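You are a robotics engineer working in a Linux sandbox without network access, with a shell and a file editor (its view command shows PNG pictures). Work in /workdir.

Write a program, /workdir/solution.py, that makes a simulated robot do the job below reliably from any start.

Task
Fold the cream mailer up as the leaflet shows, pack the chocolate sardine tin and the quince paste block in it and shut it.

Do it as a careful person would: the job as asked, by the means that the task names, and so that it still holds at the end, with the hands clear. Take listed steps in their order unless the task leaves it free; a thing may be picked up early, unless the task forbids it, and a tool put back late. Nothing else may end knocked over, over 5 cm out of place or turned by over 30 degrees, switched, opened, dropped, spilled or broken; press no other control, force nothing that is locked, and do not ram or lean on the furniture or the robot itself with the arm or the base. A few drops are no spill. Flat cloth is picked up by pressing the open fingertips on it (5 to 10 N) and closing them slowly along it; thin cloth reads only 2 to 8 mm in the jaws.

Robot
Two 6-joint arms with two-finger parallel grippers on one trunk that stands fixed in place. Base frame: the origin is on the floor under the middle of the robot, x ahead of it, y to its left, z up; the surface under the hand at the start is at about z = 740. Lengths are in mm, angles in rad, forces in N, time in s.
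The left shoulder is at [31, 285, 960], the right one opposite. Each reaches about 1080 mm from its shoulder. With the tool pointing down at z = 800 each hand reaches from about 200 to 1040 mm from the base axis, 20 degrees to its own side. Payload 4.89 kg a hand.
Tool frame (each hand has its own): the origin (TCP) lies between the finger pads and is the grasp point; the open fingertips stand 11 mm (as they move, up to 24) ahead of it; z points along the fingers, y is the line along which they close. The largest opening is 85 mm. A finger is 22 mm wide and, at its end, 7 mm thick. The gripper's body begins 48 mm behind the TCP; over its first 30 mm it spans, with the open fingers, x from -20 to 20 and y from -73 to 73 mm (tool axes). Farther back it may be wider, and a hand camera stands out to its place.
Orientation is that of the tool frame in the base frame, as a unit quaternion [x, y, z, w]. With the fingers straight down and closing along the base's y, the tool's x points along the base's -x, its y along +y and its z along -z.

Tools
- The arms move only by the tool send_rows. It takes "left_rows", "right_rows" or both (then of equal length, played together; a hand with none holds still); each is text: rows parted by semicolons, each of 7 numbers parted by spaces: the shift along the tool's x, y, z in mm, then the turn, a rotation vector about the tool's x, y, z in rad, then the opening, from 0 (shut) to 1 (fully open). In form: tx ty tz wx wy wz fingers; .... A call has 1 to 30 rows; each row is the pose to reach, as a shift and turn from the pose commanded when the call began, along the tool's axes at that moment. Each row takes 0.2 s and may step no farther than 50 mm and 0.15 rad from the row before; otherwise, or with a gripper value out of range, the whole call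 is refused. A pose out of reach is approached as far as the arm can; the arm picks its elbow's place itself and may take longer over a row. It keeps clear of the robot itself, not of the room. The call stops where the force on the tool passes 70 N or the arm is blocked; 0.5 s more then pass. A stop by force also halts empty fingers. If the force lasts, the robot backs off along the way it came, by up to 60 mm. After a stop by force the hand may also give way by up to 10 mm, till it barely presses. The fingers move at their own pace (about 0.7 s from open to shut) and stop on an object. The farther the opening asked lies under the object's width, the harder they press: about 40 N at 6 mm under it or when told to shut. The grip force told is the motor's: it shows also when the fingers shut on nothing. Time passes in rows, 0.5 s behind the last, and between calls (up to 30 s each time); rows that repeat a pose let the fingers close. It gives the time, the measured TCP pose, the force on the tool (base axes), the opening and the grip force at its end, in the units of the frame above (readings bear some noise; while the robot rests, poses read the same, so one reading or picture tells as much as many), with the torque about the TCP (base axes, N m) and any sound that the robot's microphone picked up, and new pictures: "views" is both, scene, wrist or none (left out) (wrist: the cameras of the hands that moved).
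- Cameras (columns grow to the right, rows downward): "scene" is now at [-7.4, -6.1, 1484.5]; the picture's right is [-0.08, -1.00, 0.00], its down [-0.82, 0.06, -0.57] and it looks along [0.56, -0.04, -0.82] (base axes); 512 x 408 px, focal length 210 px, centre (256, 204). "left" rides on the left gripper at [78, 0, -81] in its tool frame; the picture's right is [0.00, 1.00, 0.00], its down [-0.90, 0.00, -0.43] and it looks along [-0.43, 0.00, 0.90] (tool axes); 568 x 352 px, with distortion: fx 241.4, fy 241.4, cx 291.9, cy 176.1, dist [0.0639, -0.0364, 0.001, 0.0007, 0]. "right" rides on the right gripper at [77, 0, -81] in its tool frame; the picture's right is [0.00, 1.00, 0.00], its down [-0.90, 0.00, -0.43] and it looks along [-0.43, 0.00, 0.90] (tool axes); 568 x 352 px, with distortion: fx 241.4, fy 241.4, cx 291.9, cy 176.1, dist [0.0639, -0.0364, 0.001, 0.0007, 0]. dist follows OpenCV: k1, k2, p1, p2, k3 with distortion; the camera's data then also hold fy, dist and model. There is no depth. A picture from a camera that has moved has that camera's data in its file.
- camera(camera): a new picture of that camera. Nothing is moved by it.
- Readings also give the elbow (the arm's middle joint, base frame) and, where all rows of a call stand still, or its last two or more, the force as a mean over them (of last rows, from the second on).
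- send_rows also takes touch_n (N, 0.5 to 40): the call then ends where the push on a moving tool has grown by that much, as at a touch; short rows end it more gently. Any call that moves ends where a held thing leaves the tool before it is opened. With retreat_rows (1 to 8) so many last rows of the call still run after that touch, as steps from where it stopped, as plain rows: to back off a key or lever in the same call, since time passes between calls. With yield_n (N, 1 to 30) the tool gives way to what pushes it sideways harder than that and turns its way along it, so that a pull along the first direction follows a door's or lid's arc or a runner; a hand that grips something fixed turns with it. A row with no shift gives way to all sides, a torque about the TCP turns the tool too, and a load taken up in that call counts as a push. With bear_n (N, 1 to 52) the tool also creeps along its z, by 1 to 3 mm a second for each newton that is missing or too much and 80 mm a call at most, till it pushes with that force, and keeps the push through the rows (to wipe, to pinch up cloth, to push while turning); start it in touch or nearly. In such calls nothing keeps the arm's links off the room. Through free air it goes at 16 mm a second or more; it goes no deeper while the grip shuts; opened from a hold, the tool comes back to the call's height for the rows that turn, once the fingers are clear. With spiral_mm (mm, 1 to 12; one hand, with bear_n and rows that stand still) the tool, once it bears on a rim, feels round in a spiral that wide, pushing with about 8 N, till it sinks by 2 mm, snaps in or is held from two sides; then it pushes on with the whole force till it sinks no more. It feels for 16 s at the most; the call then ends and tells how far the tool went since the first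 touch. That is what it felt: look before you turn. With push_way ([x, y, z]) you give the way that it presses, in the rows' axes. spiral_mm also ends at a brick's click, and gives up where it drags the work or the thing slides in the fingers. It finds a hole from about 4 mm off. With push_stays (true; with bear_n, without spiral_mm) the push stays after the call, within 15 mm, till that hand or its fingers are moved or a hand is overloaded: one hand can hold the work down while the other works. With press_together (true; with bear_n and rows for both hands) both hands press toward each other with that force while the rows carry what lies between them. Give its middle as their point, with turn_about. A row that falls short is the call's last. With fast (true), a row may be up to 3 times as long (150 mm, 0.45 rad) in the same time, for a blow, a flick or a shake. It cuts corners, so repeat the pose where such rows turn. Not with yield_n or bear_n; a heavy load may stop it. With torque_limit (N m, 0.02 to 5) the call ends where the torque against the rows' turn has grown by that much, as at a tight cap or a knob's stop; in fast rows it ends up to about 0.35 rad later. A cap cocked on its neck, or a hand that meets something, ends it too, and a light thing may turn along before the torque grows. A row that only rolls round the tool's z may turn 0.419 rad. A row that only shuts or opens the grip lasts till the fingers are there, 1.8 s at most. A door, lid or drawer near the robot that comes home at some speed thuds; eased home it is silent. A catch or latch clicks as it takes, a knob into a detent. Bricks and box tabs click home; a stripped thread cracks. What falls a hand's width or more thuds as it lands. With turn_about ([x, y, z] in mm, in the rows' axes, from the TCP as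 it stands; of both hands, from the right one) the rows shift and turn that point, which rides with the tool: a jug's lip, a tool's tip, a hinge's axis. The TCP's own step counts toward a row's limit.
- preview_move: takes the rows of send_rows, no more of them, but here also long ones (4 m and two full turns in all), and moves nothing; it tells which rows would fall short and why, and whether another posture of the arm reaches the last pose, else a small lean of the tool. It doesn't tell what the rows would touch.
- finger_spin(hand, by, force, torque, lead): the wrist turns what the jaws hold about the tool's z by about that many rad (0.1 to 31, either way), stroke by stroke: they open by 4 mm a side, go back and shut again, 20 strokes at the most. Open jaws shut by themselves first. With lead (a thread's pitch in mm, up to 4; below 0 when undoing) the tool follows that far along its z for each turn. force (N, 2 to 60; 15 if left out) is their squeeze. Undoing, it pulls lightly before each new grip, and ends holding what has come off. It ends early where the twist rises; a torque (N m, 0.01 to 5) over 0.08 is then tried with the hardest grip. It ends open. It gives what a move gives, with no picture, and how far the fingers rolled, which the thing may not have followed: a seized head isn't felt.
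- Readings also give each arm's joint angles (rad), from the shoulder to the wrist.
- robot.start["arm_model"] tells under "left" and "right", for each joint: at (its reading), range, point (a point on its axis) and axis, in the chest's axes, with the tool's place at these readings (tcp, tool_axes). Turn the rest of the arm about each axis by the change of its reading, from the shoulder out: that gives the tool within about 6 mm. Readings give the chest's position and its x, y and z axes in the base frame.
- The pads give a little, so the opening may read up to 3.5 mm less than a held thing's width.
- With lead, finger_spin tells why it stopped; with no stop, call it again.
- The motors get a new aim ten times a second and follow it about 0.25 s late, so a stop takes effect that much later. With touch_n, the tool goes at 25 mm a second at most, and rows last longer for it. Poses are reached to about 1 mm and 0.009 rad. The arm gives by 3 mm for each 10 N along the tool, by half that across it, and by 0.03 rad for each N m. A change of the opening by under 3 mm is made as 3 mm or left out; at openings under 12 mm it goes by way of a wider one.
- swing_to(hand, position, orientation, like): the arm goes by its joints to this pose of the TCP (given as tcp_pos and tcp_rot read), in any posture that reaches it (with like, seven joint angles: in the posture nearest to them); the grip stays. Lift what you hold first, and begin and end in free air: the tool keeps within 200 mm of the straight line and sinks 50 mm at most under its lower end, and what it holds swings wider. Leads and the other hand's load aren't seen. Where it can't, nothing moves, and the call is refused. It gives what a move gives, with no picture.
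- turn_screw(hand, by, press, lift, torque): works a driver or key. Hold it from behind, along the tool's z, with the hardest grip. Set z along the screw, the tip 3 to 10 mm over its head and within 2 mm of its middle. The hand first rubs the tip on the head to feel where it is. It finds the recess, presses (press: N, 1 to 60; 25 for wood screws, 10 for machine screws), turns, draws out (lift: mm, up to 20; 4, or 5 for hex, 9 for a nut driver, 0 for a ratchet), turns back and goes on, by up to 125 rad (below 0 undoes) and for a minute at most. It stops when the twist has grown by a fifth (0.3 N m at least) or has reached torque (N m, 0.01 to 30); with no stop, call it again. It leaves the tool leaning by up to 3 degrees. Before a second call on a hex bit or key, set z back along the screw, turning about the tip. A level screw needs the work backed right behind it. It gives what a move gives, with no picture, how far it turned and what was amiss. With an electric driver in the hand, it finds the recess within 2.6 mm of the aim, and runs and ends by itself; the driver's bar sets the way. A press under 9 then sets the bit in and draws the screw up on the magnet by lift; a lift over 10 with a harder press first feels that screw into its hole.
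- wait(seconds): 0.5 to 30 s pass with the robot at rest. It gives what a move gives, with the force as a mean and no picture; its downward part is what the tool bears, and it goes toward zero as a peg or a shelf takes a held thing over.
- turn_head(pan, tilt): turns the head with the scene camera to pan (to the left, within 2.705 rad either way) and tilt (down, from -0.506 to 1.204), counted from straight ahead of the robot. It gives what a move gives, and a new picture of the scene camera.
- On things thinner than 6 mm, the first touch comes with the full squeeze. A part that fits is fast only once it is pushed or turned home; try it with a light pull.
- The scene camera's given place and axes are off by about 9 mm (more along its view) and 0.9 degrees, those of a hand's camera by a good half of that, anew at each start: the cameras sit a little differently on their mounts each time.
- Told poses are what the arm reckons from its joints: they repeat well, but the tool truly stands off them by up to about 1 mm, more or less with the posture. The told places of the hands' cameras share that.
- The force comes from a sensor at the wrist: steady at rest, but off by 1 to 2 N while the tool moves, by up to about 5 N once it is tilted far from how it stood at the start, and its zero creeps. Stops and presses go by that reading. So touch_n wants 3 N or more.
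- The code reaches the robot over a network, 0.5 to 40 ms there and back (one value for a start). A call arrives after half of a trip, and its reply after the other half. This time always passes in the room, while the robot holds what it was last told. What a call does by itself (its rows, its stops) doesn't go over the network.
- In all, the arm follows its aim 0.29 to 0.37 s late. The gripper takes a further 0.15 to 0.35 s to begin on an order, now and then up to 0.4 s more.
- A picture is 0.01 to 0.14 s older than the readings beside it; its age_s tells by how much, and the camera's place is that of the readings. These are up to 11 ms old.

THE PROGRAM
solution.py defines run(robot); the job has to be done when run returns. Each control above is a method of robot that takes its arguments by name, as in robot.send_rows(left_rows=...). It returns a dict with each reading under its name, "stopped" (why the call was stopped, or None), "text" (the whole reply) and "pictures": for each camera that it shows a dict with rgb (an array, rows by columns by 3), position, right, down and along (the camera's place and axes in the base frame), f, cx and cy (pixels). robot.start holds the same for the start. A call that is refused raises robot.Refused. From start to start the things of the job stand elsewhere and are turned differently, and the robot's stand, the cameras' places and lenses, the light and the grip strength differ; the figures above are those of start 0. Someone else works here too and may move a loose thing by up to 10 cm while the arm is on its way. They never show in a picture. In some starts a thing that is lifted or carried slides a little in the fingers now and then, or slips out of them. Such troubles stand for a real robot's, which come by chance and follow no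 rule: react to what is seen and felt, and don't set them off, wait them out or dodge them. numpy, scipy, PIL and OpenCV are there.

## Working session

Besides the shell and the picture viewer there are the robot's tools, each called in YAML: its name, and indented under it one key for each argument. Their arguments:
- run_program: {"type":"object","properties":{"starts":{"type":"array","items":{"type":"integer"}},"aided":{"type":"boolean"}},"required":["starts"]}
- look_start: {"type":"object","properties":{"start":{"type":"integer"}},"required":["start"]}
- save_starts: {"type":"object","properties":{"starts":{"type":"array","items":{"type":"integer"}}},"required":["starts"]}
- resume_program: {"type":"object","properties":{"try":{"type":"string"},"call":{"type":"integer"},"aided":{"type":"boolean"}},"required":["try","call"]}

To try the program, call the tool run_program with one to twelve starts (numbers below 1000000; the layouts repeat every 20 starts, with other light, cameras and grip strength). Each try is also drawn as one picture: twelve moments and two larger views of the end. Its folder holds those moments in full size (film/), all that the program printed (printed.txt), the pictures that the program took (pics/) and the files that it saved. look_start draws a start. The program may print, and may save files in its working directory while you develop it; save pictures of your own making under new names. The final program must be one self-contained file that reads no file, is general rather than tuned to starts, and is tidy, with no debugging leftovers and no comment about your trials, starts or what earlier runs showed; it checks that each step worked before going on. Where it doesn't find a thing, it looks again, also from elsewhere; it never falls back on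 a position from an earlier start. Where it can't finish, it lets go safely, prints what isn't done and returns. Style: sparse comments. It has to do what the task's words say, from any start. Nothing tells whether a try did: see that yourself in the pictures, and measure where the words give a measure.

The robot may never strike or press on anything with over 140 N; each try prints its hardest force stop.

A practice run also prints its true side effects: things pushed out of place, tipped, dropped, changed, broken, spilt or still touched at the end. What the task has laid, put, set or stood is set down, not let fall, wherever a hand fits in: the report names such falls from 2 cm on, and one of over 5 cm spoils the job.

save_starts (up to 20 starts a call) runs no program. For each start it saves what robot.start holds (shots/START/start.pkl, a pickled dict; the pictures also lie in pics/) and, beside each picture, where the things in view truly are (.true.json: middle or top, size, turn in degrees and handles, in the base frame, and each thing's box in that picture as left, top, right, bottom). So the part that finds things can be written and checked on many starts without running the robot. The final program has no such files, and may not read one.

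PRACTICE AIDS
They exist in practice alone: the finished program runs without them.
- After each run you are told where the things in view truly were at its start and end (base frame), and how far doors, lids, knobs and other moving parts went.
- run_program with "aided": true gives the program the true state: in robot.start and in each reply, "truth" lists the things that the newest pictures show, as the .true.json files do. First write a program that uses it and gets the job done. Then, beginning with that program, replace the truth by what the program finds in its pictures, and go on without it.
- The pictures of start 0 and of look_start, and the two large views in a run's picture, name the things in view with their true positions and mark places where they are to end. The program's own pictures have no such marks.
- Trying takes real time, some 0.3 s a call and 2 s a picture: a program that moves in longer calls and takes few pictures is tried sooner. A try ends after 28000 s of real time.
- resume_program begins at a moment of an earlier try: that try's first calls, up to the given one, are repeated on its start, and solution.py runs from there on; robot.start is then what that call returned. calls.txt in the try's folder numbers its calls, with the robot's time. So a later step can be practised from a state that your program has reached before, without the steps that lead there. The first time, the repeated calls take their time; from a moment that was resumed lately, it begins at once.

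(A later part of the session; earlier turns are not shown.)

```bash
cd /workdir && cat src/2_see.py
```

```text
# ---------------------------------------------------------------- the card's shape

def rect(x0, x1, y0, y1):
    return [(x0, y0), (x1, y0), (x1, y1), (x0, y1)]


def blank():
    """name: (parent, point on its crease, direction away from the crease, outline), as the card lies flat."""
    tuck = [(242.5, 77.5), (285, 77.5), (295, 74.3), (302.3, 67), (305, 57)]
    ear = [(62, 90), (126, 90), (124, 119), (109, 144.5), (62, 144.5)]
    wing = [(131, 82.5), (235, 82.5), (214, 142), (180, 142), (156, 126.3), (141.5, 111), (133.3, 95.5)]
    panels = {'base': (None, None, None, rect(-59, 59, -93, 93)),
              'front': ('base', (-59, 0), (-1, 0), rect(-128, -59, -90, 90)),
              'back': ('base', (59, 0), (1, 0), rect(59, 128, -90, 90)),
              'lid': ('back', (128, 0), (1, 0), rect(128, 242.5, -82.5, 82.5)),
              'tuck': ('lid', (242.5, 0), (1, 0), tuck + [(x, -y) for x, y in tuck[::-1]])}
    for h, s in SIDE.items():
        for name, parent, crease, outline in (
                ('front ear', 'front', 90, [(-x, y) for x, y in ear]),
                ('back ear', 'back', 90, ear),
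                ('wing', 'lid', 82.5, wing),
                ('outer', 'base', 93, rect(-60.5, 60.5, 93, 162)),
                ('top', h + ' outer', 162, rect(-56.5, 56.5, 162, 169)),
                ('inner', h + ' top', 169, [(-56.5, 169), (56.5, 169), (53.3, 236), (-53.3, 236)])):
            panels[h + ' ' + name] = (parent, (0, crease * s), (0, s), [(x, y * s) for x, y in outline])
    return panels


class Panel:
    def __init__(self, parent, hinge, away, outline, children):
        self.parent = parent
        if parent:
            self.hinge, self.axis = np.array([*hinge, 1.5]), np.array([away[1], -away[0], 0.])
        self.corners = np.c_[np.array(outline, float), np.full(len(outline), 1.5)]
        sides = np.roll(self.corners, -1, 0) - self.corners
        lengths = np.linalg.norm(sides, axis=1)
        self.out = np.cross(sides, Z) / lengths[:, None]
        self.out *= np.sign((self.corners[0] - self.corners.mean(0)) @ self.out[0])
        self.limit = (self.corners * self.out).sum(1)
        counts = np.maximum(lengths / 7, 1).astype(int)
        points = np.vstack([c + s * (np.arange(n)[:, None] + 0.5) / n for c, s, n in zip(self.corners, sides, counts)])
        own = np.ones(len(points), bool)
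        for _, point, way, _ in children:
            own &= abs((points[:, :2] - point) @ way) > 0.1
        self.points, self.normals = points[own], np.repeat(self.out, counts, 0)[own]
        self.tangents = np.cross(Z, self.normals)
        self.crease = abs((self.points[:, :2] - hinge) @ away) < 0.1 if parent else np.zeros(own.sum(), bool)


PANELS = {name: Panel(*p, [c for c in blank().values() if c[0] == name]) for name, p in blank().items()}
HINGES = list(PANELS)[1:]
PLACE = ('x', 'y', 'yaw')
RANGE = {'lid': (-70, 91), **dict.fromkeys(('front', 'back', 'left outer', 'right outer'), (0, 105))}


def placed(state):
    """Each panel's turn and shift from the flat card to the base frame."""
    frames = {'base': (turn(Z, state['yaw']), np.array([state['x'], state['y'], TABLE]))}
    for name in HINGES:
        p = PANELS[name]
        R, (P, t) = turn(p.axis, state[name]), frames[p.parent]
        frames[name] = P @ R, t + P @ (p.hinge - R @ p.hinge)
    return frames


# ---------------------------------------------------------------- seeing

class Camera:
    def __init__(self):
        self.mount, self.cream = np.zeros(6), np.array([1.03, 1, 0.92])


def gripper_spheres(opening):
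    w = opening / 2
    spheres = [(0, 0, -z, 46) for z in range(110, 330, 25)] + [(80, 0, -105, 34), (-45, 0, -105, 28)]
    for s in (1, -1):
        spheres += [(0, s * (w + 5), z, 15) for z in (14, 0, -14)] + [(0, 22 * s, -70, 30)]
        spheres += [(0, s * y, z, 23) for y, z in np.linspace((w + 12, -28), (50 + w / 4, -66), 5)]
    return np.array(spheres, float)


def sample(image, uv):
    shape = uv.shape[:-1] + image.shape[2:]
    if not uv.size:
        return np.zeros(shape)
    return cv2.remap(image, uv.astype(np.float32).reshape(-1, uv.shape[-2], 2), None, cv2.INTER_LINEAR).reshape(shape)


class View:
    """A picture, with maps of what the grippers leave free and of what has the card's colour."""

    def __init__(self, picture, reading, camera):
        self.picture, self.mount = picture, camera.mount
        self.given = np.c_[picture['right'], picture['down'], picture['along']]
        self.rgb = cv2.GaussianBlur(picture['rgb'].astype(np.float32), (0, 0), 0.7) + 1
        self.tone = self.rgb / camera.cream
        free, (eye, axes) = np.ones(self.rgb.shape[:2], np.uint8), self.pose()
        for h in HANDS:
            spheres = gripper_spheres(reading[h + '_opening'])
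            centres = reading[h + '_tcp_pos'] + Rot.from_quat(reading[h + '_tcp_rot']).apply(spheres[:, :3])
            for uv, depth, radius in zip(self.project(centres), (centres - eye) @ axes[:, 2], spheres[:, 3]):
                if depth > radius + 10 and abs(uv).max() < 2000:
                    cv2.circle(free, (round(uv[0]), round(uv[1])), int(picture['f'] * radius / depth) + 2, 0, -1)
        self.free = cv2.erode(free, np.ones((5, 5)), borderValue=0).astype(np.float32)
        # Shaded card grows warmer along one line of hue.
        r, g, b = np.moveaxis(cv2.GaussianBlur(self.tone, (0, 0), 1), 2, 0)
        red, yellow = np.log(r / g), np.log(g / b)
        on_line = np.exp(-((red - 0.5 * yellow) / (0.028 + 0.08 * abs(yellow))) ** 4)
        warm = np.clip((yellow + 0.035 - np.maximum(150 - g, 0) / 900) / 0.02, 0, 1)
        self.card = on_line * warm * np.clip(g / 20 - 1.5, 0, 1)

    def pose(self):
        return self.picture['position'] + self.given @ self.mount[:3], self.given @ cv2.Rodrigues(rad(self.mount[3:]))[0]

    def project(self, points):
        c, (eye, axes) = self.picture, self.pose()
        q = (points - eye) @ axes
        z = np.maximum(q[..., 2], 1)
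        x, y = q[..., 0] / z, q[..., 1] / z
        k = c.get('dist', [0] * 5)
        r = np.minimum(x * x + y * y, 2.2)
        s = 1 + r * (k[0] + r * (k[1] + r * k[4]))
        u = x * s + 2 * k[2] * x * y + k[3] * (r + 2 * x * x)
        v = y * s + 2 * k[3] * x * y + k[2] * (r + 2 * y * y)
        return np.stack([c['cx'] + c['f'] * u, c['cy'] + c.get('fy', c['f']) * v], -1) - 0.5

    def ground(self, uv, z):
        c, (eye, axes) = self.picture, self.pose()
        rays = np.c_[(uv - [c['cx'], c['cy']]) / c['f'], np.ones(len(uv))] @ axes.T
        return eye + rays * (z - eye[2]) / np.minimum(rays[:, 2:], -0.05)

    def covered(self, state):
        mask = np.zeros(self.free.shape, np.uint8)
        for name, (R, t) in placed(state).items():
            corners = np.clip(self.project(PANELS[name].corners @ R.T + t) * 8, -3e4, 3e4)
            cv2.fillPoly(mask, [corners.astype(np.int32)], 1, shift=3)
        return (mask > 0) & (self.free > 0)


def hand_views(readings, cameras):
    return [View(r['pictures'][h], r, cameras[h]) for r in readings for h in HANDS]


def hidden(eye, points, frames, own, margin):
    out = np.zeros(len(points), bool)
    far = np.linalg.norm(points - eye, axis=1)
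    for i, (name, (R, t)) in enumerate(frames.items()):
        start, ray = (eye - t) @ R, (points - eye) @ R
        k = (1.5 - start[2]) / np.where(ray[:, 2] == 0, 1e-9, ray[:, 2])
        inside = ((start + k[:, None] * ray) @ PANELS[name].out.T < PANELS[name].limit + 1).all(1)
        out |= inside & (k > 0) & ((k - 1) * far < margin) & (own != i)
    return out


class Outline:
    """The edges of the card that a view should show, as points that ride on their panels."""

    def __init__(self, view, state):
        self.view = view
        frames, eye = placed(state), view.pose()[0]
        parts = []
        for i, (name, (R, t)) in enumerate(frames.items()):
            p = PANELS[name]
            sight = (eye - t) @ R - p.points
            local = p.points + np.where((sight * p.normals).sum(1) > 0, 0, 1.5 * np.sign(sight[:, 2]))[:, None] * Z
            flat = p.crease & (abs(state.get(name, 0)) < 35)
            parts.append((np.full(len(local), i), local, local @ R.T + t, p.normals @ R.T, p.tangents @ R.T, p.crease, flat))
        own, local, points, out, along, crease, flat = map(np.concatenate, zip(*parts))
        uv = view.project(points)
        seen = ~flat & (sample(view.free, uv) > 0.9) & ~hidden(eye, points, frames, own, -4)
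        foot = abs(local[:, 1]) > 235
        seen &= crease | foot | ~hidden(eye, points + 4 * out, frames, own, 2.5)
        self.own, self.local, self.points, self.out, self.uv = (v[seen] for v in (own, local, points, out, uv))
        tangent = view.project(self.points + along[seen]) - self.uv
        size = np.linalg.norm(tangent, axis=1) + 1e-9
        self.normal = tangent[:, ::-1] * [1, -1] / size[:, None]
        self.normal *= np.where(((view.project(self.points + self.out) - self.uv) * self.normal).sum(1) < 0, -1, 1)[:, None]
        # Edges that fall on the same line of the picture share its weight.
        across, beside = (abs(self.uv @ v.T - (self.uv * v).sum(1)) for v in (self.normal, tangent / size[:, None]))
        crowd = np.maximum(1 - beside / (7 * size), 0) * np.clip(2.5 - across / 2, 0, 1) * (self.normal @ self.normal.T) ** 2
        self.weight = np.minimum(size / 0.6, 1.5) * np.where(crease[seen], 0.5, 1) / np.maximum(crowd.sum(1), 1)

    def shifts(self, state):
        R, t = map(np.array, zip(*placed(state).values()))
        points = np.einsum('nij,nj->ni', R[self.own], self.local) + t[self.own]
        return ((self.view.project(points) - self.uv) * self.normal).sum(1)

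    def contrast(self, reach):
        """The picture's edge strength at each pixel across the outline."""
        line = self.uv[:, None] + self.normal[:, None] * np.arange(-reach - 3, reach + 2)[:, None]
        aside = (self.normal[:, ::-1] * [2, -2])[:, None]
        colour = sum(sample(self.view.rgb, line + k * aside) for k in (-1, 0, 1)) / 3
        change = (colour[:, 4:] - colour[:, 2:-2]) / (colour[:, 4:] + colour[:, 2:-2] + 40)
        grey = change.mean(2)
        strength = np.sqrt(grey ** 2 + 3 * ((change - grey[..., None]) ** 2).sum(2))
        return strength * np.clip((colour[:, :-4, 0] - 50) / 40, 0, 1)

    def peaks(self, reach):
        contrast = self.contrast(reach + 1)
        a, b, c = contrast[:, :-2], contrast[:, 1:-1], contrast[:, 2:]
        top = (b > a) & (b >= c)
        place = np.arange(-reach, reach + 1) - 0.3 + top * 0.5 * (c - a) / np.maximum(2 * b - a - c, 1e-6)
        return place, top * b ** 2 / (b ** 2 + 0.03 ** 2)


def fit(views, state, free, reaches):
    """Moves the free values, each (holder, key, spread), till the outlines lie on edges. Gives the share that do."""
    def values():
        return np.array([holder[key] for holder, key, _ in free], float)

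    prior, stiff = values(), 1 / np.array([spread for _, _, spread in free]) ** 2
    for reach in reaches:
        outlines = [Outline(view, state) for view in views]
        place, strength = map(np.vstack, zip(*(o.peaks(reach) for o in outlines)))
        weight = np.concatenate([o.weight for o in outlines])
        slope = []
        for holder, key, _ in free:
            holder[key] += 0.05
            slope.append(np.concatenate([o.shifts(state) for o in outlines]) / 0.05)
            holder[key] -= 0.05
        slope, step = np.array(slope), np.zeros(len(free))
        for width in np.geomspace(reach * 0.7, max(reach * 0.25, 0.7), 8):
            near = strength * np.exp(-0.5 * ((place - (step @ slope)[:, None]) / width) ** 2)
            near *= (weight / (near.sum(1) + 0.25))[:, None]
            pull = slope @ (near * place).sum(1) + stiff * (prior - values())
            step = np.linalg.solve((slope * near.sum(1)) @ slope.T + np.diag(stiff), pull)
        for (holder, key, _), change in zip(free, step):
            holder[key] += change
    return near.sum() / (weight.sum() + 3)


def adjust(views, state, reaches, loose=()):
    return fit(views, state, [(state, k, 10) for k in PLACE] + [(state, k, 3) for k in loose], reaches)


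def score(views, state):
    total = 0
    for view in views:
        o = Outline(view, state)
        edge = (o.contrast(2) * [0.4, 0.85, 1, 0.85, 0.4]).max(1) ** 2
        total += o.weight @ (edge / (edge + 0.045 ** 2) - 0.35) + (view.card[view.covered(state)] - 0.45).sum() / 25
    return total


def search(views, state, reach=120, swing=32, step=12):
    """The card's best place near the given one; its creases stay as they are."""
    shifts = np.mgrid[-reach:reach + 1:step, -reach:reach + 1:step, 0:1].reshape(3, -1).T
    yaws = state['yaw'] + np.arange(-swing, swing + 1, 4)
    total = np.zeros((len(yaws), len(shifts)))
    for view in views:
        light = cv2.GaussianBlur(np.log(view.rgb[..., 0] + 25) + 0.3 * view.card, (0, 0), 1.5)
        for i, yaw in enumerate(yaws):
            o = Outline(view, {**state, 'yaw': yaw})
            inner, outer = (view.project(shifts[:, None] + (o.points + d * o.out)[::3]) for d in (-9, 9))
            drop = np.clip(sample(light, inner) - sample(light, outer), -0.5, 0.5)
            total[i] += (drop * sample(view.free, inner) * sample(view.free, outer)).sum(1)
    places = [dict(state)]
    for _ in range(3):
        i, j = np.unravel_index(total.argmax(), total.shape)
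        places.append({**state, 'x': state['x'] + shifts[j, 0], 'y': state['y'] + shifts[j, 1], 'yaw': yaws[i]})
        total[np.ix_(abs(yaws - yaws[i]) < 9, np.linalg.norm(shifts - shifts[j], axis=1) < 20)] = -np.inf
    for place in places:
        adjust(views, place, (9, 5, 3))
    return max(places, key=lambda place: score(views, place))


def locate(views, guess, loose, reach):
    """The card's place and the angles of the loose creases, from a guess at them: (score, match, state)."""
    state = search(views, guess, reach)
    for span, step in ((36, 4), (9, 3)):
        for name in loose:
            angles = np.unique(np.clip(state[name] + np.arange(-span, span + 1, step), *RANGE.get(name, (-90, 120))))
            state[name] = max(angles, key=lambda a: score(views, {**state, name: a}) - 0.1 * abs(a - state[name]))
        match = adjust(views, state, (6, 4, 3), loose)
    return score(views, state), match, state


def calibrate(readings, cameras, state):
    """The flat card shows how the hands' cameras sit on their mounts, and how they render its colour."""
    free = [(state, k, 20) for k in PLACE]
    free += [(cameras[h].mount, i, spread) for h in HANDS for i, spread in enumerate((5, 5, 10, 0.6, 0.6, 0.6))]
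    for reaches in ((14, 8, 4), (3, 3, 3)):
        views = hand_views(readings, cameras)
        match = fit(views, state, free, reaches)
    for i, h in enumerate(HANDS):
        colour = np.vstack([view.rgb[view.covered(state)] for view in views[i::2]])
        cameras[h].cream = np.median(colour / colour[:, 1:2], 0)
    return match


def redness(tone):
    return np.log(tone + 6) @ [1, -2, 1] * (tone[..., 0] > 50)


def blueness(tone):
    return np.log(tone + 15) @ [-0.5, -0.5, 1]


def table_edge(views, state):
    """The table's near edge, where its green begins: a point on it and its turn."""
    x, y = np.mgrid[-330:-50:2, -330:331:6]
    lines = []
    for yaw in np.arange(-12, 12.1, 0.5):
        points = np.dstack([state['x'] + x - y * np.tan(rad(yaw)), state['y'] + y, np.full(x.shape, TABLE)])
        rise = 0
        for view in views:
            uv = view.project(points)
            green, valid = np.log(sample(view.tone, uv) + 10) @ [-1, 1, 0], sample(view.free * (1 - view.card), uv)
            rise = rise + (np.clip(green[3:] - green[:-3], -0.08, 0.08) * valid[3:] * valid[:-3]).mean(1)
        rise = np.convolve(rise, [1, 1, 1], 'same')
        lines.append((rise.max(), state['x'] + x[rise.argmax(), 0] + 3, yaw))
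    _, x, yaw = max(lines)
    return np.array([x, state['y'], TABLE]), yaw


def clutter(views, edge):
    """Points of the table that other things stand on."""
    x, y = np.mgrid[15:560:4, -480:480:4]
    points = edge + np.dstack([x, y, np.full(x.shape, 8)])
    votes = seen = 0
    for view in views:
        uv = view.project(points)
        coloured = (view.tone[..., 0] > 1.3 * view.tone[..., 1] + 3) | (blueness(view.tone) > 0.25)
        votes, seen = votes + sample(coloured * view.free, uv), seen + sample(view.free, uv)
    return points[cv2.morphologyEx((votes > 0.4 * seen + 0.1).astype(np.uint8), cv2.MORPH_OPEN, np.ones((2, 2))) > 0]


AROUND = np.array([(np.cos(a), np.sin(a)) for a in rad(np.arange(5, 360, 10))])


class Item:
    """A flat block, 21 mm thick. Its place is x, y, the height of its foot and the bearing of its long side."""

    def __init__(self, name, length, width, corner, colour, levels):
        self.name, self.length, self.width, self.colour, self.levels = name, length, width, colour, levels
        ring = np.sign(AROUND) * [length / 2 - corner, width / 2 - corner] + corner * AROUND
        self.shape = np.vstack([np.c_[ring, np.full(len(ring), z)] for z in (2, 19)])

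    def body(self, place):
        return self.shape @ turn(Z, place[3]).T + place[:3]

    def patches(self, view):
        colour = self.colour(view.tone)
        for level in self.levels:
            mask = cv2.morphologyEx((colour > level).astype(np.uint8), cv2.MORPH_CLOSE, np.ones((5, 5)))
            for contour in cv2.findContours(mask, cv2.RETR_EXTERNAL, cv2.CHAIN_APPROX_NONE)[0]:
                if len(contour) > 40:
                    yield contour[:, 0].astype(float)

    def find(self, view, z):
        """The place of the patch that has the item's colour and outline, its foot near this height; else None."""
        found = []
        for pixels in self.patches(view):
            (x, y), size, yaw = cv2.minAreaRect(view.ground(pixels, z + 15)[:, :2].astype(np.float32))
            far = np.linalg.norm(view.pose()[0] - [x, y, z])
            if far < 620 and 0.6 < max(size) / self.length < 1.6 and 0.6 < min(size) / self.width < 2:
                extent, scale = (pixels @ AROUND.T).max(0) + 0.7, view.picture['f'] / far

                def misfit(place):
                    return np.r_[((view.project(self.body(place)) @ AROUND.T).max(0) - extent) / scale, 0.6 * (place[2] - z)]

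                best = least_squares(misfit, [x, y, z, yaw + 90 * (size[0] < size[1])], loss='soft_l1')
                found.append((abs(best.fun[:-1]).mean() + abs(best.x[2] - z) / 12, best.x))
        error, place = min(found, key=lambda f: f[0], default=(np.inf, None))
        return place if error < 4 else None


QUINCE = Item('quince paste block', 85, 55, 2, redness, (0.48, 0.39, 0.32, 0.26, 0.21, 0.17, 0.13))
TIN = Item('chocolate sardine tin', 106, 58, 12, blueness, (0.32, 0.24, 0.18, 0.13, 0.09))
```

```bash
cd /workdir && sed -n 1,360p src/3_job.py
```

```text
# ---------------------------------------------------------------- finding the card

def lookout(b, h, z=300):
    s = SIDE[h]
    return b.at([-10, 140 * s, z], hand(0, 8 * s, 180 - 90 * s), 1)


def aside(b, h, z=190):
    s = SIDE[h]
    return b.at([30, 220 * s, z], hand(8, 15 * s, 180 - 45 * s))


def survey(b):
    """Finds the flat card, the table's edge and what else stands there."""
    views = [b.view('scene')]
    for pan in (0.2, 0.6, -0.2):
        b.state = search(views, b.state, 300, 72, 15)
        origin, M = b.frame()
        middle, readings = origin + 60 * M[:, 0], []
        b.cameras.update({h: Camera() for h in HANDS})
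        for x, y, lean_x, lean_y, camera in ((0, 190, 0, 8, -90), (-90, 135, 12, 4, 0), (-60, 140, 0, 8, 90)):
            poses = {h: (middle + [x, y * s, 320], hand(lean_x, lean_y * s, 180 - camera * s), 1) for h, s in SIDE.items()}
            with contextlib.suppress(Failed):
                b.move(**poses, rest=2, views='wrist')
                readings.append(b.r)
        views = hand_views(readings, b.cameras)
        if views:
            b.state = search(views, b.state)
            if calibrate(readings, b.cameras, b.state) > 0.6:
                b.views = hand_views(readings, b.cameras)
                b.edge = table_edge(b.views, b.state)
                b.clutter = clutter(b.views, b.edge[0])
                return
        b.call('turn_head', pan=pan, tilt=0.95)
        views = views[-2:] + [b.view('scene')]
    raise Failed('the flat mailer is not to be seen')


def locked(h):
    """The creases that stand square once this side's tabs are in their slots."""
    return ['front', 'back'] + [h + ' ' + name for name in ('front ear', 'back ear', 'outer', 'top', 'inner')]


def look(b, outcomes):
    """Finds the card again, with its creases near the likeliest of these outcomes or as they were."""
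    walls = () if b.latched else ('front', 'back')
    loose = [name for name in HINGES if name in (*walls, 'lid') or any(name in o for o in outcomes)]
    sightings = []
    for z, reach in ((300, 120), (260, 120), (400, 240), (320, 120)):
        b.move(**{h: lookout(b, h, z) for h in HANDS}, rest=2, views='wrist')
        b.take_stock()
        b.views = hand_views([b.r], b.cameras)
        _, match, state = max((locate(b.views, {**b.state, **o}, loose, reach) for o in (*outcomes, {})), key=lambda r: r[0] * r[1])
        moved = np.hypot(state['x'] - b.state['x'], state['y'] - b.state['y']) > 30
        sightings.append((match - 0.2 * moved, state))
        if sightings[-1][0] > 0.57:
            break
        if match > 0.45:
            b.state.update({k: state[k] for k in PLACE})
    match, state = max(sightings, key=lambda r: r[0])
    if match < 0.42:
        raise Failed('the mailer is not to be seen')
    b.latched = {h for h in b.latched if state[h + ' outer'] > 78}
    b.state = {**state, **{name: 90 for h in b.latched for name in locked(h)}}


# ---------------------------------------------------------------- holding the card

class Crease:
    """A crease through a point. Its panel lies along `flat` at 0 degrees and along `up` at 90."""

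    def __init__(self, point, flat, up):
        self.point, self.flat, self.up = np.array(point, float), flat, up

    def along(self, a):
        return self.flat * np.cos(rad(a)) + self.up * np.sin(rad(a))

    def behind(self, a, r, R, gap=0):
        """Where the shut fingertips push the panel to this angle, r from the crease."""
        ahead = self.along(a + 90)
        return self.point + r * self.along(a) - (1.5 + gap + half_width(R, ahead)) * ahead


def half_width(R, way):
    return 11 * abs(way @ R[:, 0]) + 6.5 * abs(way @ R[:, 1])


def press(b, h, point, R, newtons, way_in, **other):
    """Pins the card down with the shut fingertips."""
    p = np.array(point, float)
    b.move(**{h: [b.at(p + d, R) for d in (way_in, 12 * Z)]}, **other, rest=1)
    zero = b.force(h)[2]
    p[2] -= newtons / 6
    b.move(**{h: b.at(p, R)}, step=4.5, rest=1)
    if b.force(h)[2] - zero < 3:
        raise Failed('there is nothing to press on')
    p[2] -= np.clip((newtons - b.force(h)[2] + zero) / 2.7, -3, 8)
    b.move(**{h: b.at(p, R)}, step=3, rest=1)


def press_floor(b, h, x, y, R, **other):
    press(b, h, (x, y, 2), R, 42, 108 * Z, **other)


def press_left_wall(b):
    press(b, 'left', (-5, 97.5, 70.5), hand(0, 25, 90), 30, [0, 60, 70])


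def release(b, h, **other):
    p, R, g = b.aim[h]
    p = p + (b.r[h + '_tcp_pos'][2] + 3 - p[2]) * Z
    b.move(**{h: [(p, R, g), (p + 40 * Z, R, g), (p + 40 * Z - 75 * R[:, 2], R, g)]}, **other)


def pinch(b, h, tip, R, g, **other):
    pose = gripping(b.at(tip, R), g)
    b.move(**{h: [drawn_back(pose, 80), pose, gripping(pose, 0)]}, **other)
    if not 1.5 < b.r[h + '_opening'] < 9:
        raise Failed('the card is not between the fingers')


def unpinch(b, h, tip, R, g):
    pose = gripping(b.at(tip, R), g)
    b.move(**{h: [gripping(pose, 0), pose]})
    b.move(**{h: drawn_back(pose, 80)})


def drawn_back(pose, by):
    return pose[0] - by * pose[1][:, 2], pose[1], pose[2]


def on_front(wall, down=0):
    R = turn(Y, wall - 90)
    return [-59, -25, 1.5 - down] + 34 * R @ Z, R @ hand(0, -22, 270)


def take_front(b, wall, **other):
    pinch(b, 'right', *on_front(b.state['front']), 0.5, **other)
    b.move(right=[b.at(*on_front(wall)), b.at(*on_front(wall, 5))], step=3)


def leave_front(b):
    unpinch(b, 'right', *on_front(90), 0.4)


def let_go(b):
    """Sets down what is carried, frees the card and takes both hands up."""
    if b.carried:
        with contextlib.suppress(Failed):
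            set_down(b, b.tip('right')[2] + 5)
    for h in HANDS:
        p, R, g = b.measured(h, b.aim[h][2])
        if b.tip(h)[2] < 270:
            free = p, R, min((b.r[h + '_opening'] + 14) / 85, 1) if b.r[h + '_opening'] > 1.5 else g
            out = p + 80 * unit(Z / 2 - R[:, 2])
            for pose in (free, (out, *free[1:]), (out + max(TABLE + 230 - out[2], 0) * Z, *free[1:])):
                with contextlib.suppress(Failed):
                    b.move(**{h: pose}, step=20)
    b.carried = None


# ---------------------------------------------------------------- front and back walls

def behind_edge(b):
    point, yaw = b.edge
    return (b.frame()[0] - point) @ turn(Z, yaw)[:, 0]


def squared(b):
    return behind_edge(b) < 111 and abs(b.state['yaw'] - b.edge[1]) < 5


def square_up(b):
    """Pushes the card by its side flaps till it lies square and its front flap juts over the table's edge."""
    start, margin = np.array([b.state[k] for k in PLACE]), behind_edge(b)
    wanted = np.clip(400 + 0.6 * max(start[1] - 200, 0) - start[0] + margin, 73, 104)
    flaps = np.array([(x, -y, 0) for x in (-56, -28, 0, 28, 56) for y in (170, 205, 238)] + [(x, -144, 0) for x in (-110, 110, 178, 213)])
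    others = np.vstack([b.clutter[b.on_card(b.clutter)[:, 1] < -150], [0, 0, 0]])

    def place(k, left):
        return start + k * np.array([min(wanted - margin, -6), left, b.edge[1] - start[2]])

    def room(k, left):
        x, y, yaw = place(k, left)
        return cdist((flaps @ turn(Z, yaw).T)[:, :2] + [x, y], others[:, :2]).min()

    left = next((d for d in range(0, 70, 10) if all(room(k, d) > min(room(0, 0) - 3 + 45 * k, 40) for k in np.linspace(0, 1, 9))), 70)
    spot = {'left': np.array([67, 180, 0]), 'right': np.array([71.5, -151.5, 0])}

    def tips(*stations):
        return {h: [b.at(spot[h] + [9 * off, 7 * s * off, z + level[h]], hand(0, 0)) for off, z in stations] for h, s in SIDE.items()}

    level = dict.fromkeys(HANDS, 0)
    b.move(**tips((1, 130), (1, 60)), rest=2, views='wrist')
    if adjust(hand_views([b.r], b.cameras), dict(b.state), (4, 3)) < 0.35:
        raise Failed('the mailer has been moved')
    b.move(**tips((1, 12), (1, 5)), rest=1)
    b.move(**tips((1, -1.5)), step=3, rest=2)
    floor = {h: b.tip(h)[2] for h in HANDS}
    level = dict(floor)
    b.move(**tips((1, 3.2), (0.6, 1.2), (0, 1.2)), rest=1)
    strokes = int(abs(place(1, 0) - start) @ [1, 0, 3] / 55) + 1
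    for stroke in range(strokes):
        paths = {h: [] for h in HANDS}
        for h in HANDS:
            level[h] += 0.7 * np.clip(floor[h] + 1.2 - b.tip(h)[2], -1, 1)
        for k in (stroke + np.linspace(0.2, 1, 5)) / strokes:
            b.state.update(zip(PLACE, place(k, left)))
            for h, poses in tips((0, 1.2)).items():
                paths[h] += poses
        b.move(**paths)
    b.move(**tips((0.3, 2.2), (1, 130)))


def front_wall(b):
    if not squared(b):
        return square_up(b)
    crease, R = Crease([-59, -38, 1.5], -X, Z), hand(-8, -6)
    b.move(right=b.at([-150, -68, 110], R), left=b.at([25, 30, 110], hand(18, 22)))
    press_floor(b, 'left', 22, 5, hand(18, 22), right=[b.at([-148, -38, 50], R), b.at([-143, -38, -11], R)])
    zero, p = b.force('right'), np.array([-142., -38, -11])
    while p[0] < -128 and (push := (zero - b.force('right'))[0]) < 5:
        p[0] += 1.5 if push < 1.5 else 0.7
        b.move(right=b.at(p, R))
    to_edge, path = (crease.point + 69 * crease.flat - p) @ R, []
    for a in np.r_[2, 5, 9, np.linspace(14, 139, 18), 142]:
        R = hand(-8 - 17 * ramp(a, 5, 60), -6 - 6 * ramp(a, 20, 75))
        lifting = crease.point + (69 - 1.5 * ramp(a, 0, 20)) * crease.along(a) - R @ to_edge
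        path.append(b.at(lifting + (crease.behind(a, 55, R, -1) - lifting) * ramp(a, 50, 72), R))
    b.move(right=path[:5])
    b.move(right=path[5:], rest=2)
    b.wait(5)
    b.move(right=path[:11:-2])
    release(b, 'left', right=b.at([-120, -30, 110], hand(-15, -12)))


WING_EDGE, WING_OUT = np.array([229.3, 99.6, 0]), unit([0.947, 0.321, 0])


def at_wing(lean):
    return turn(Y, lean) @ hand(0, 0, 109 - 19 * ramp(lean, 10, 45))


def feel_wing(b, R):
    """Creeps up to the left wing's edge, just clear of the table, till it pushes against it. Gives the tip's place."""
    def go(*tips, **options):
        b.move(left=[b.at(tip, R) for tip in tips], **options)

    edge = WING_EDGE + half_width(R, WING_OUT) * WING_OUT
    go(edge + 12 * WING_OUT + 15 * Z, edge + 6 * WING_OUT + 5 * Z, rest=2)
    zero = b.force('left')
    go(edge + 6 * WING_OUT - 1.5 * Z, step=3, rest=2)
    floor = b.tip('left')[2]
    for _ in range(4):
        p = edge + 6 * WING_OUT + (floor + 0.8) * Z
        go(b.tip('left') + 3 * Z, p + 5 * WING_OUT + Z, p + 5 * WING_OUT, p + 2.5 * WING_OUT, p, rest=1)
        for _ in range(14):
            height, push = b.tip('left')[2] - floor, (b.force('left') - zero) @ WING_OUT
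            if push > 2 and height > 1.5:
                break
            if push > 5:
                return p
            p[2] += 0.7 * np.clip(0.15 - height, -0.8, 0.4)
            p -= WING_OUT * (2 if (p - edge) @ WING_OUT > 2.5 else 1.2 if push < 1.5 else min(1.2, (6 - push) / 4 + 0.2))
            go(p, rest=1)
        floor -= 0.3
    raise Failed("the wing's edge was not felt")


def break_lid(b):
    """Bends the lid up by its edge, so that it stays a finger's width off the table."""
    R0 = at_wing(-2)
    crease, path = Crease(feel_wing(b, R0) - 6.5 * WING_OUT - 170 * X + 1.2 * Z, X, Z), []
    for a in np.degrees(np.r_[1, 2, 3.5, 5.5, 8, 12:110:6] / 170):
        R = at_wing(-2 + 47 * ramp(a, 8, 32))
        r = 170 - 0.8 * ramp(a, 0, 0.7) - 6 * ramp(a, 3, 36) ** 1.4
        path.append(b.at(crease.point + r * crease.along(a) - 1.2 * crease.along(a + 90) + 6.5 * R @ R0.T @ WING_OUT, R))
    b.move(left=path, rest=3)
    b.move(left=[b.at([232, 101, 75], at_wing(35)), b.at([255, 105, 30], at_wing(22))])


def back_wall(b):
    """Scoops the lid up by its wing, then pushes the wall itself well past upright."""
    press_floor(b, 'right', -15, 20, hand(-22, -13), left=[b.at(tip, at_wing(-2)) for tip in ([190, 170, 190], [248, 106, 30])])
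    if 2 * b.state['back'] + b.state['lid'] < 25:
        break_lid(b)
    crease = Crease([59, WING_EDGE[1], 1.5], X, Z)
    path = [b.at(WING_EDGE + d, at_wing(22)) for d in ([17, 3, 6], [7, 0, 4], [2, 0, 4])]
    for a in np.r_[1, 2.7, 5.4, 8.8, 12.9, np.linspace(17.6, 78, 10)]:
        R = at_wing(22 + 28 * ramp(a, 0, 17.6))
        edge = crease.point + (166.3 - 12 * ramp(a, 1.7, 44)) * crease.along(a) + 4 * crease.along(a + 90)
        path.append(b.at(edge + 6.5 * R[:, 1] * np.sign(R[0, 1]), R))
    b.move(left=path)
    crease, R = Crease([59, 30, 1.5], X, Z), hand(52, 10, 90)
    b.move(left=b.at(crease.behind(78, 105, R) + 15 * Y, R), step=15)
    b.move(left=[b.at(crease.behind(74, 69, R), R), b.at(crease.behind(78, 53, R), R)], step=15)
    path = [b.at(crease.behind(a, 53, R), R) for a in np.r_[54:139:7, 143, 148, 153, 158, 162, 166, 170]]
    b.move(left=path[4:], rest=2)
    b.wait(5)
    b.move(left=path[::-2])
    b.move(left=[b.at([165, 40, 90], R), b.at([185, 190, 150], hand(25, 10, 90)), b.at([110, 240, 190], hand(10, 10, 110))])
    release(b, 'right')


# ---------------------------------------------------------------- ears and side walls

# The ear's angle, then the hand's lean in x, its lean outward, its camera's turn inward and the height of its tip.
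BACK_EAR = [(-78, 46, 30, 20, 26), (-45, 38, 48, 5, 24), (-15, 28, 52, 15, 24), (25, 9, 48, 30, 24), (90, 2, 36, 30, 26), (160, -7, 34, 15, 26)]
FRONT_EAR = {'left': [(-45, 17, 20, 30, 48), (0, 16, 30, 30, 36), (35, 13, 31, 25, 29), (90, 6, 30, 15, 27), (135, 6, 34, 5, 27), (160, 12, 36, 0, 26)],
             'right': [(-45, -3, 28, 20, 28), (0, -5, 36, 20, 20), (35, -3, 36, 20, 20), (90, 4, 34, 15, 24), (135, 6, 34, 5, 27), (160, 12, 36, 0, 26)]}


def keyed(keys, a):
    keys = np.array(keys, float)
    return [np.interp(a, keys[:, 0], column) for column in keys.T[1:]]


def overfold(b, h, pose):
    """Pushes a small flap on from behind to 160 degrees, from where it springs back to 90."""
    b.move(**{h: [pose(a) for a in np.linspace(22, 160, 12)]}, rest=3)
    b.wait(4)
    b.move(**{h: [pose(a) for a in (135, 110, 85, 75)] + [pose(70, [0, 70 * SIDE[h], 25])]})


def ear(b, h, end, wall):
    s, keys = SIDE[h], BACK_EAR if end > 0 else FRONT_EAR[h]
    foot, first = Crease([59 * end, 90 * s, 1.5], end * X, Z), keys[0][0]

    def pose(a, shift=0):
        lean_x, lean_y, camera, height = keyed(keys, a)
        R = hand(lean_x, lean_y * s, 180 - camera * s)
        crease = Crease(foot.point + height * foot.along(wall), s * Y, foot.along(wall + 90))
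        return b.at(crease.behind(a, 42 - 5 * ramp(a, 20, 90), R) + shift, R)

    way_in = ([55, 75 * s, 50], [30, 15 * s, 10]) if end > 0 else ([25, 45 * s, 60], [0, 0, 52])
    b.move(**{h: [pose(first, shift) for shift in (*way_in, 0)]})
    b.move(**{h: [pose(a) for a in np.linspace(first, 10, 8)[1:]]})
    overfold(b, h, pose)


def ears(b, h):
    if h == 'right':
        press_floor(b, 'left', 0, 35, hand(5, 22), right=aside(b, h, 120))
    else:
        take_front(b, 88, left=aside(b, h))
    if b.state[h + ' back ear'] < 75:
        ear(b, h, 1, np.clip(b.state['back'] - 2, 70, 90))
    if b.state[h + ' front ear'] < 75:
        ear(b, h, -1, np.clip(b.state['front'] - 3, 70, 90) if h == 'right' else 88)
    if h == 'right':
        release(b, 'left', right=aside(b, h))
    else:
        b.move(left=aside(b, h))
        leave_front(b)


def break_sides(b, wall):
    """Rolls the box to either side, so that the table bends each side flap a little way up."""
    take_front(b, 90, left=b.at([70, 210, 400], hand(0, 10, 140)))
```

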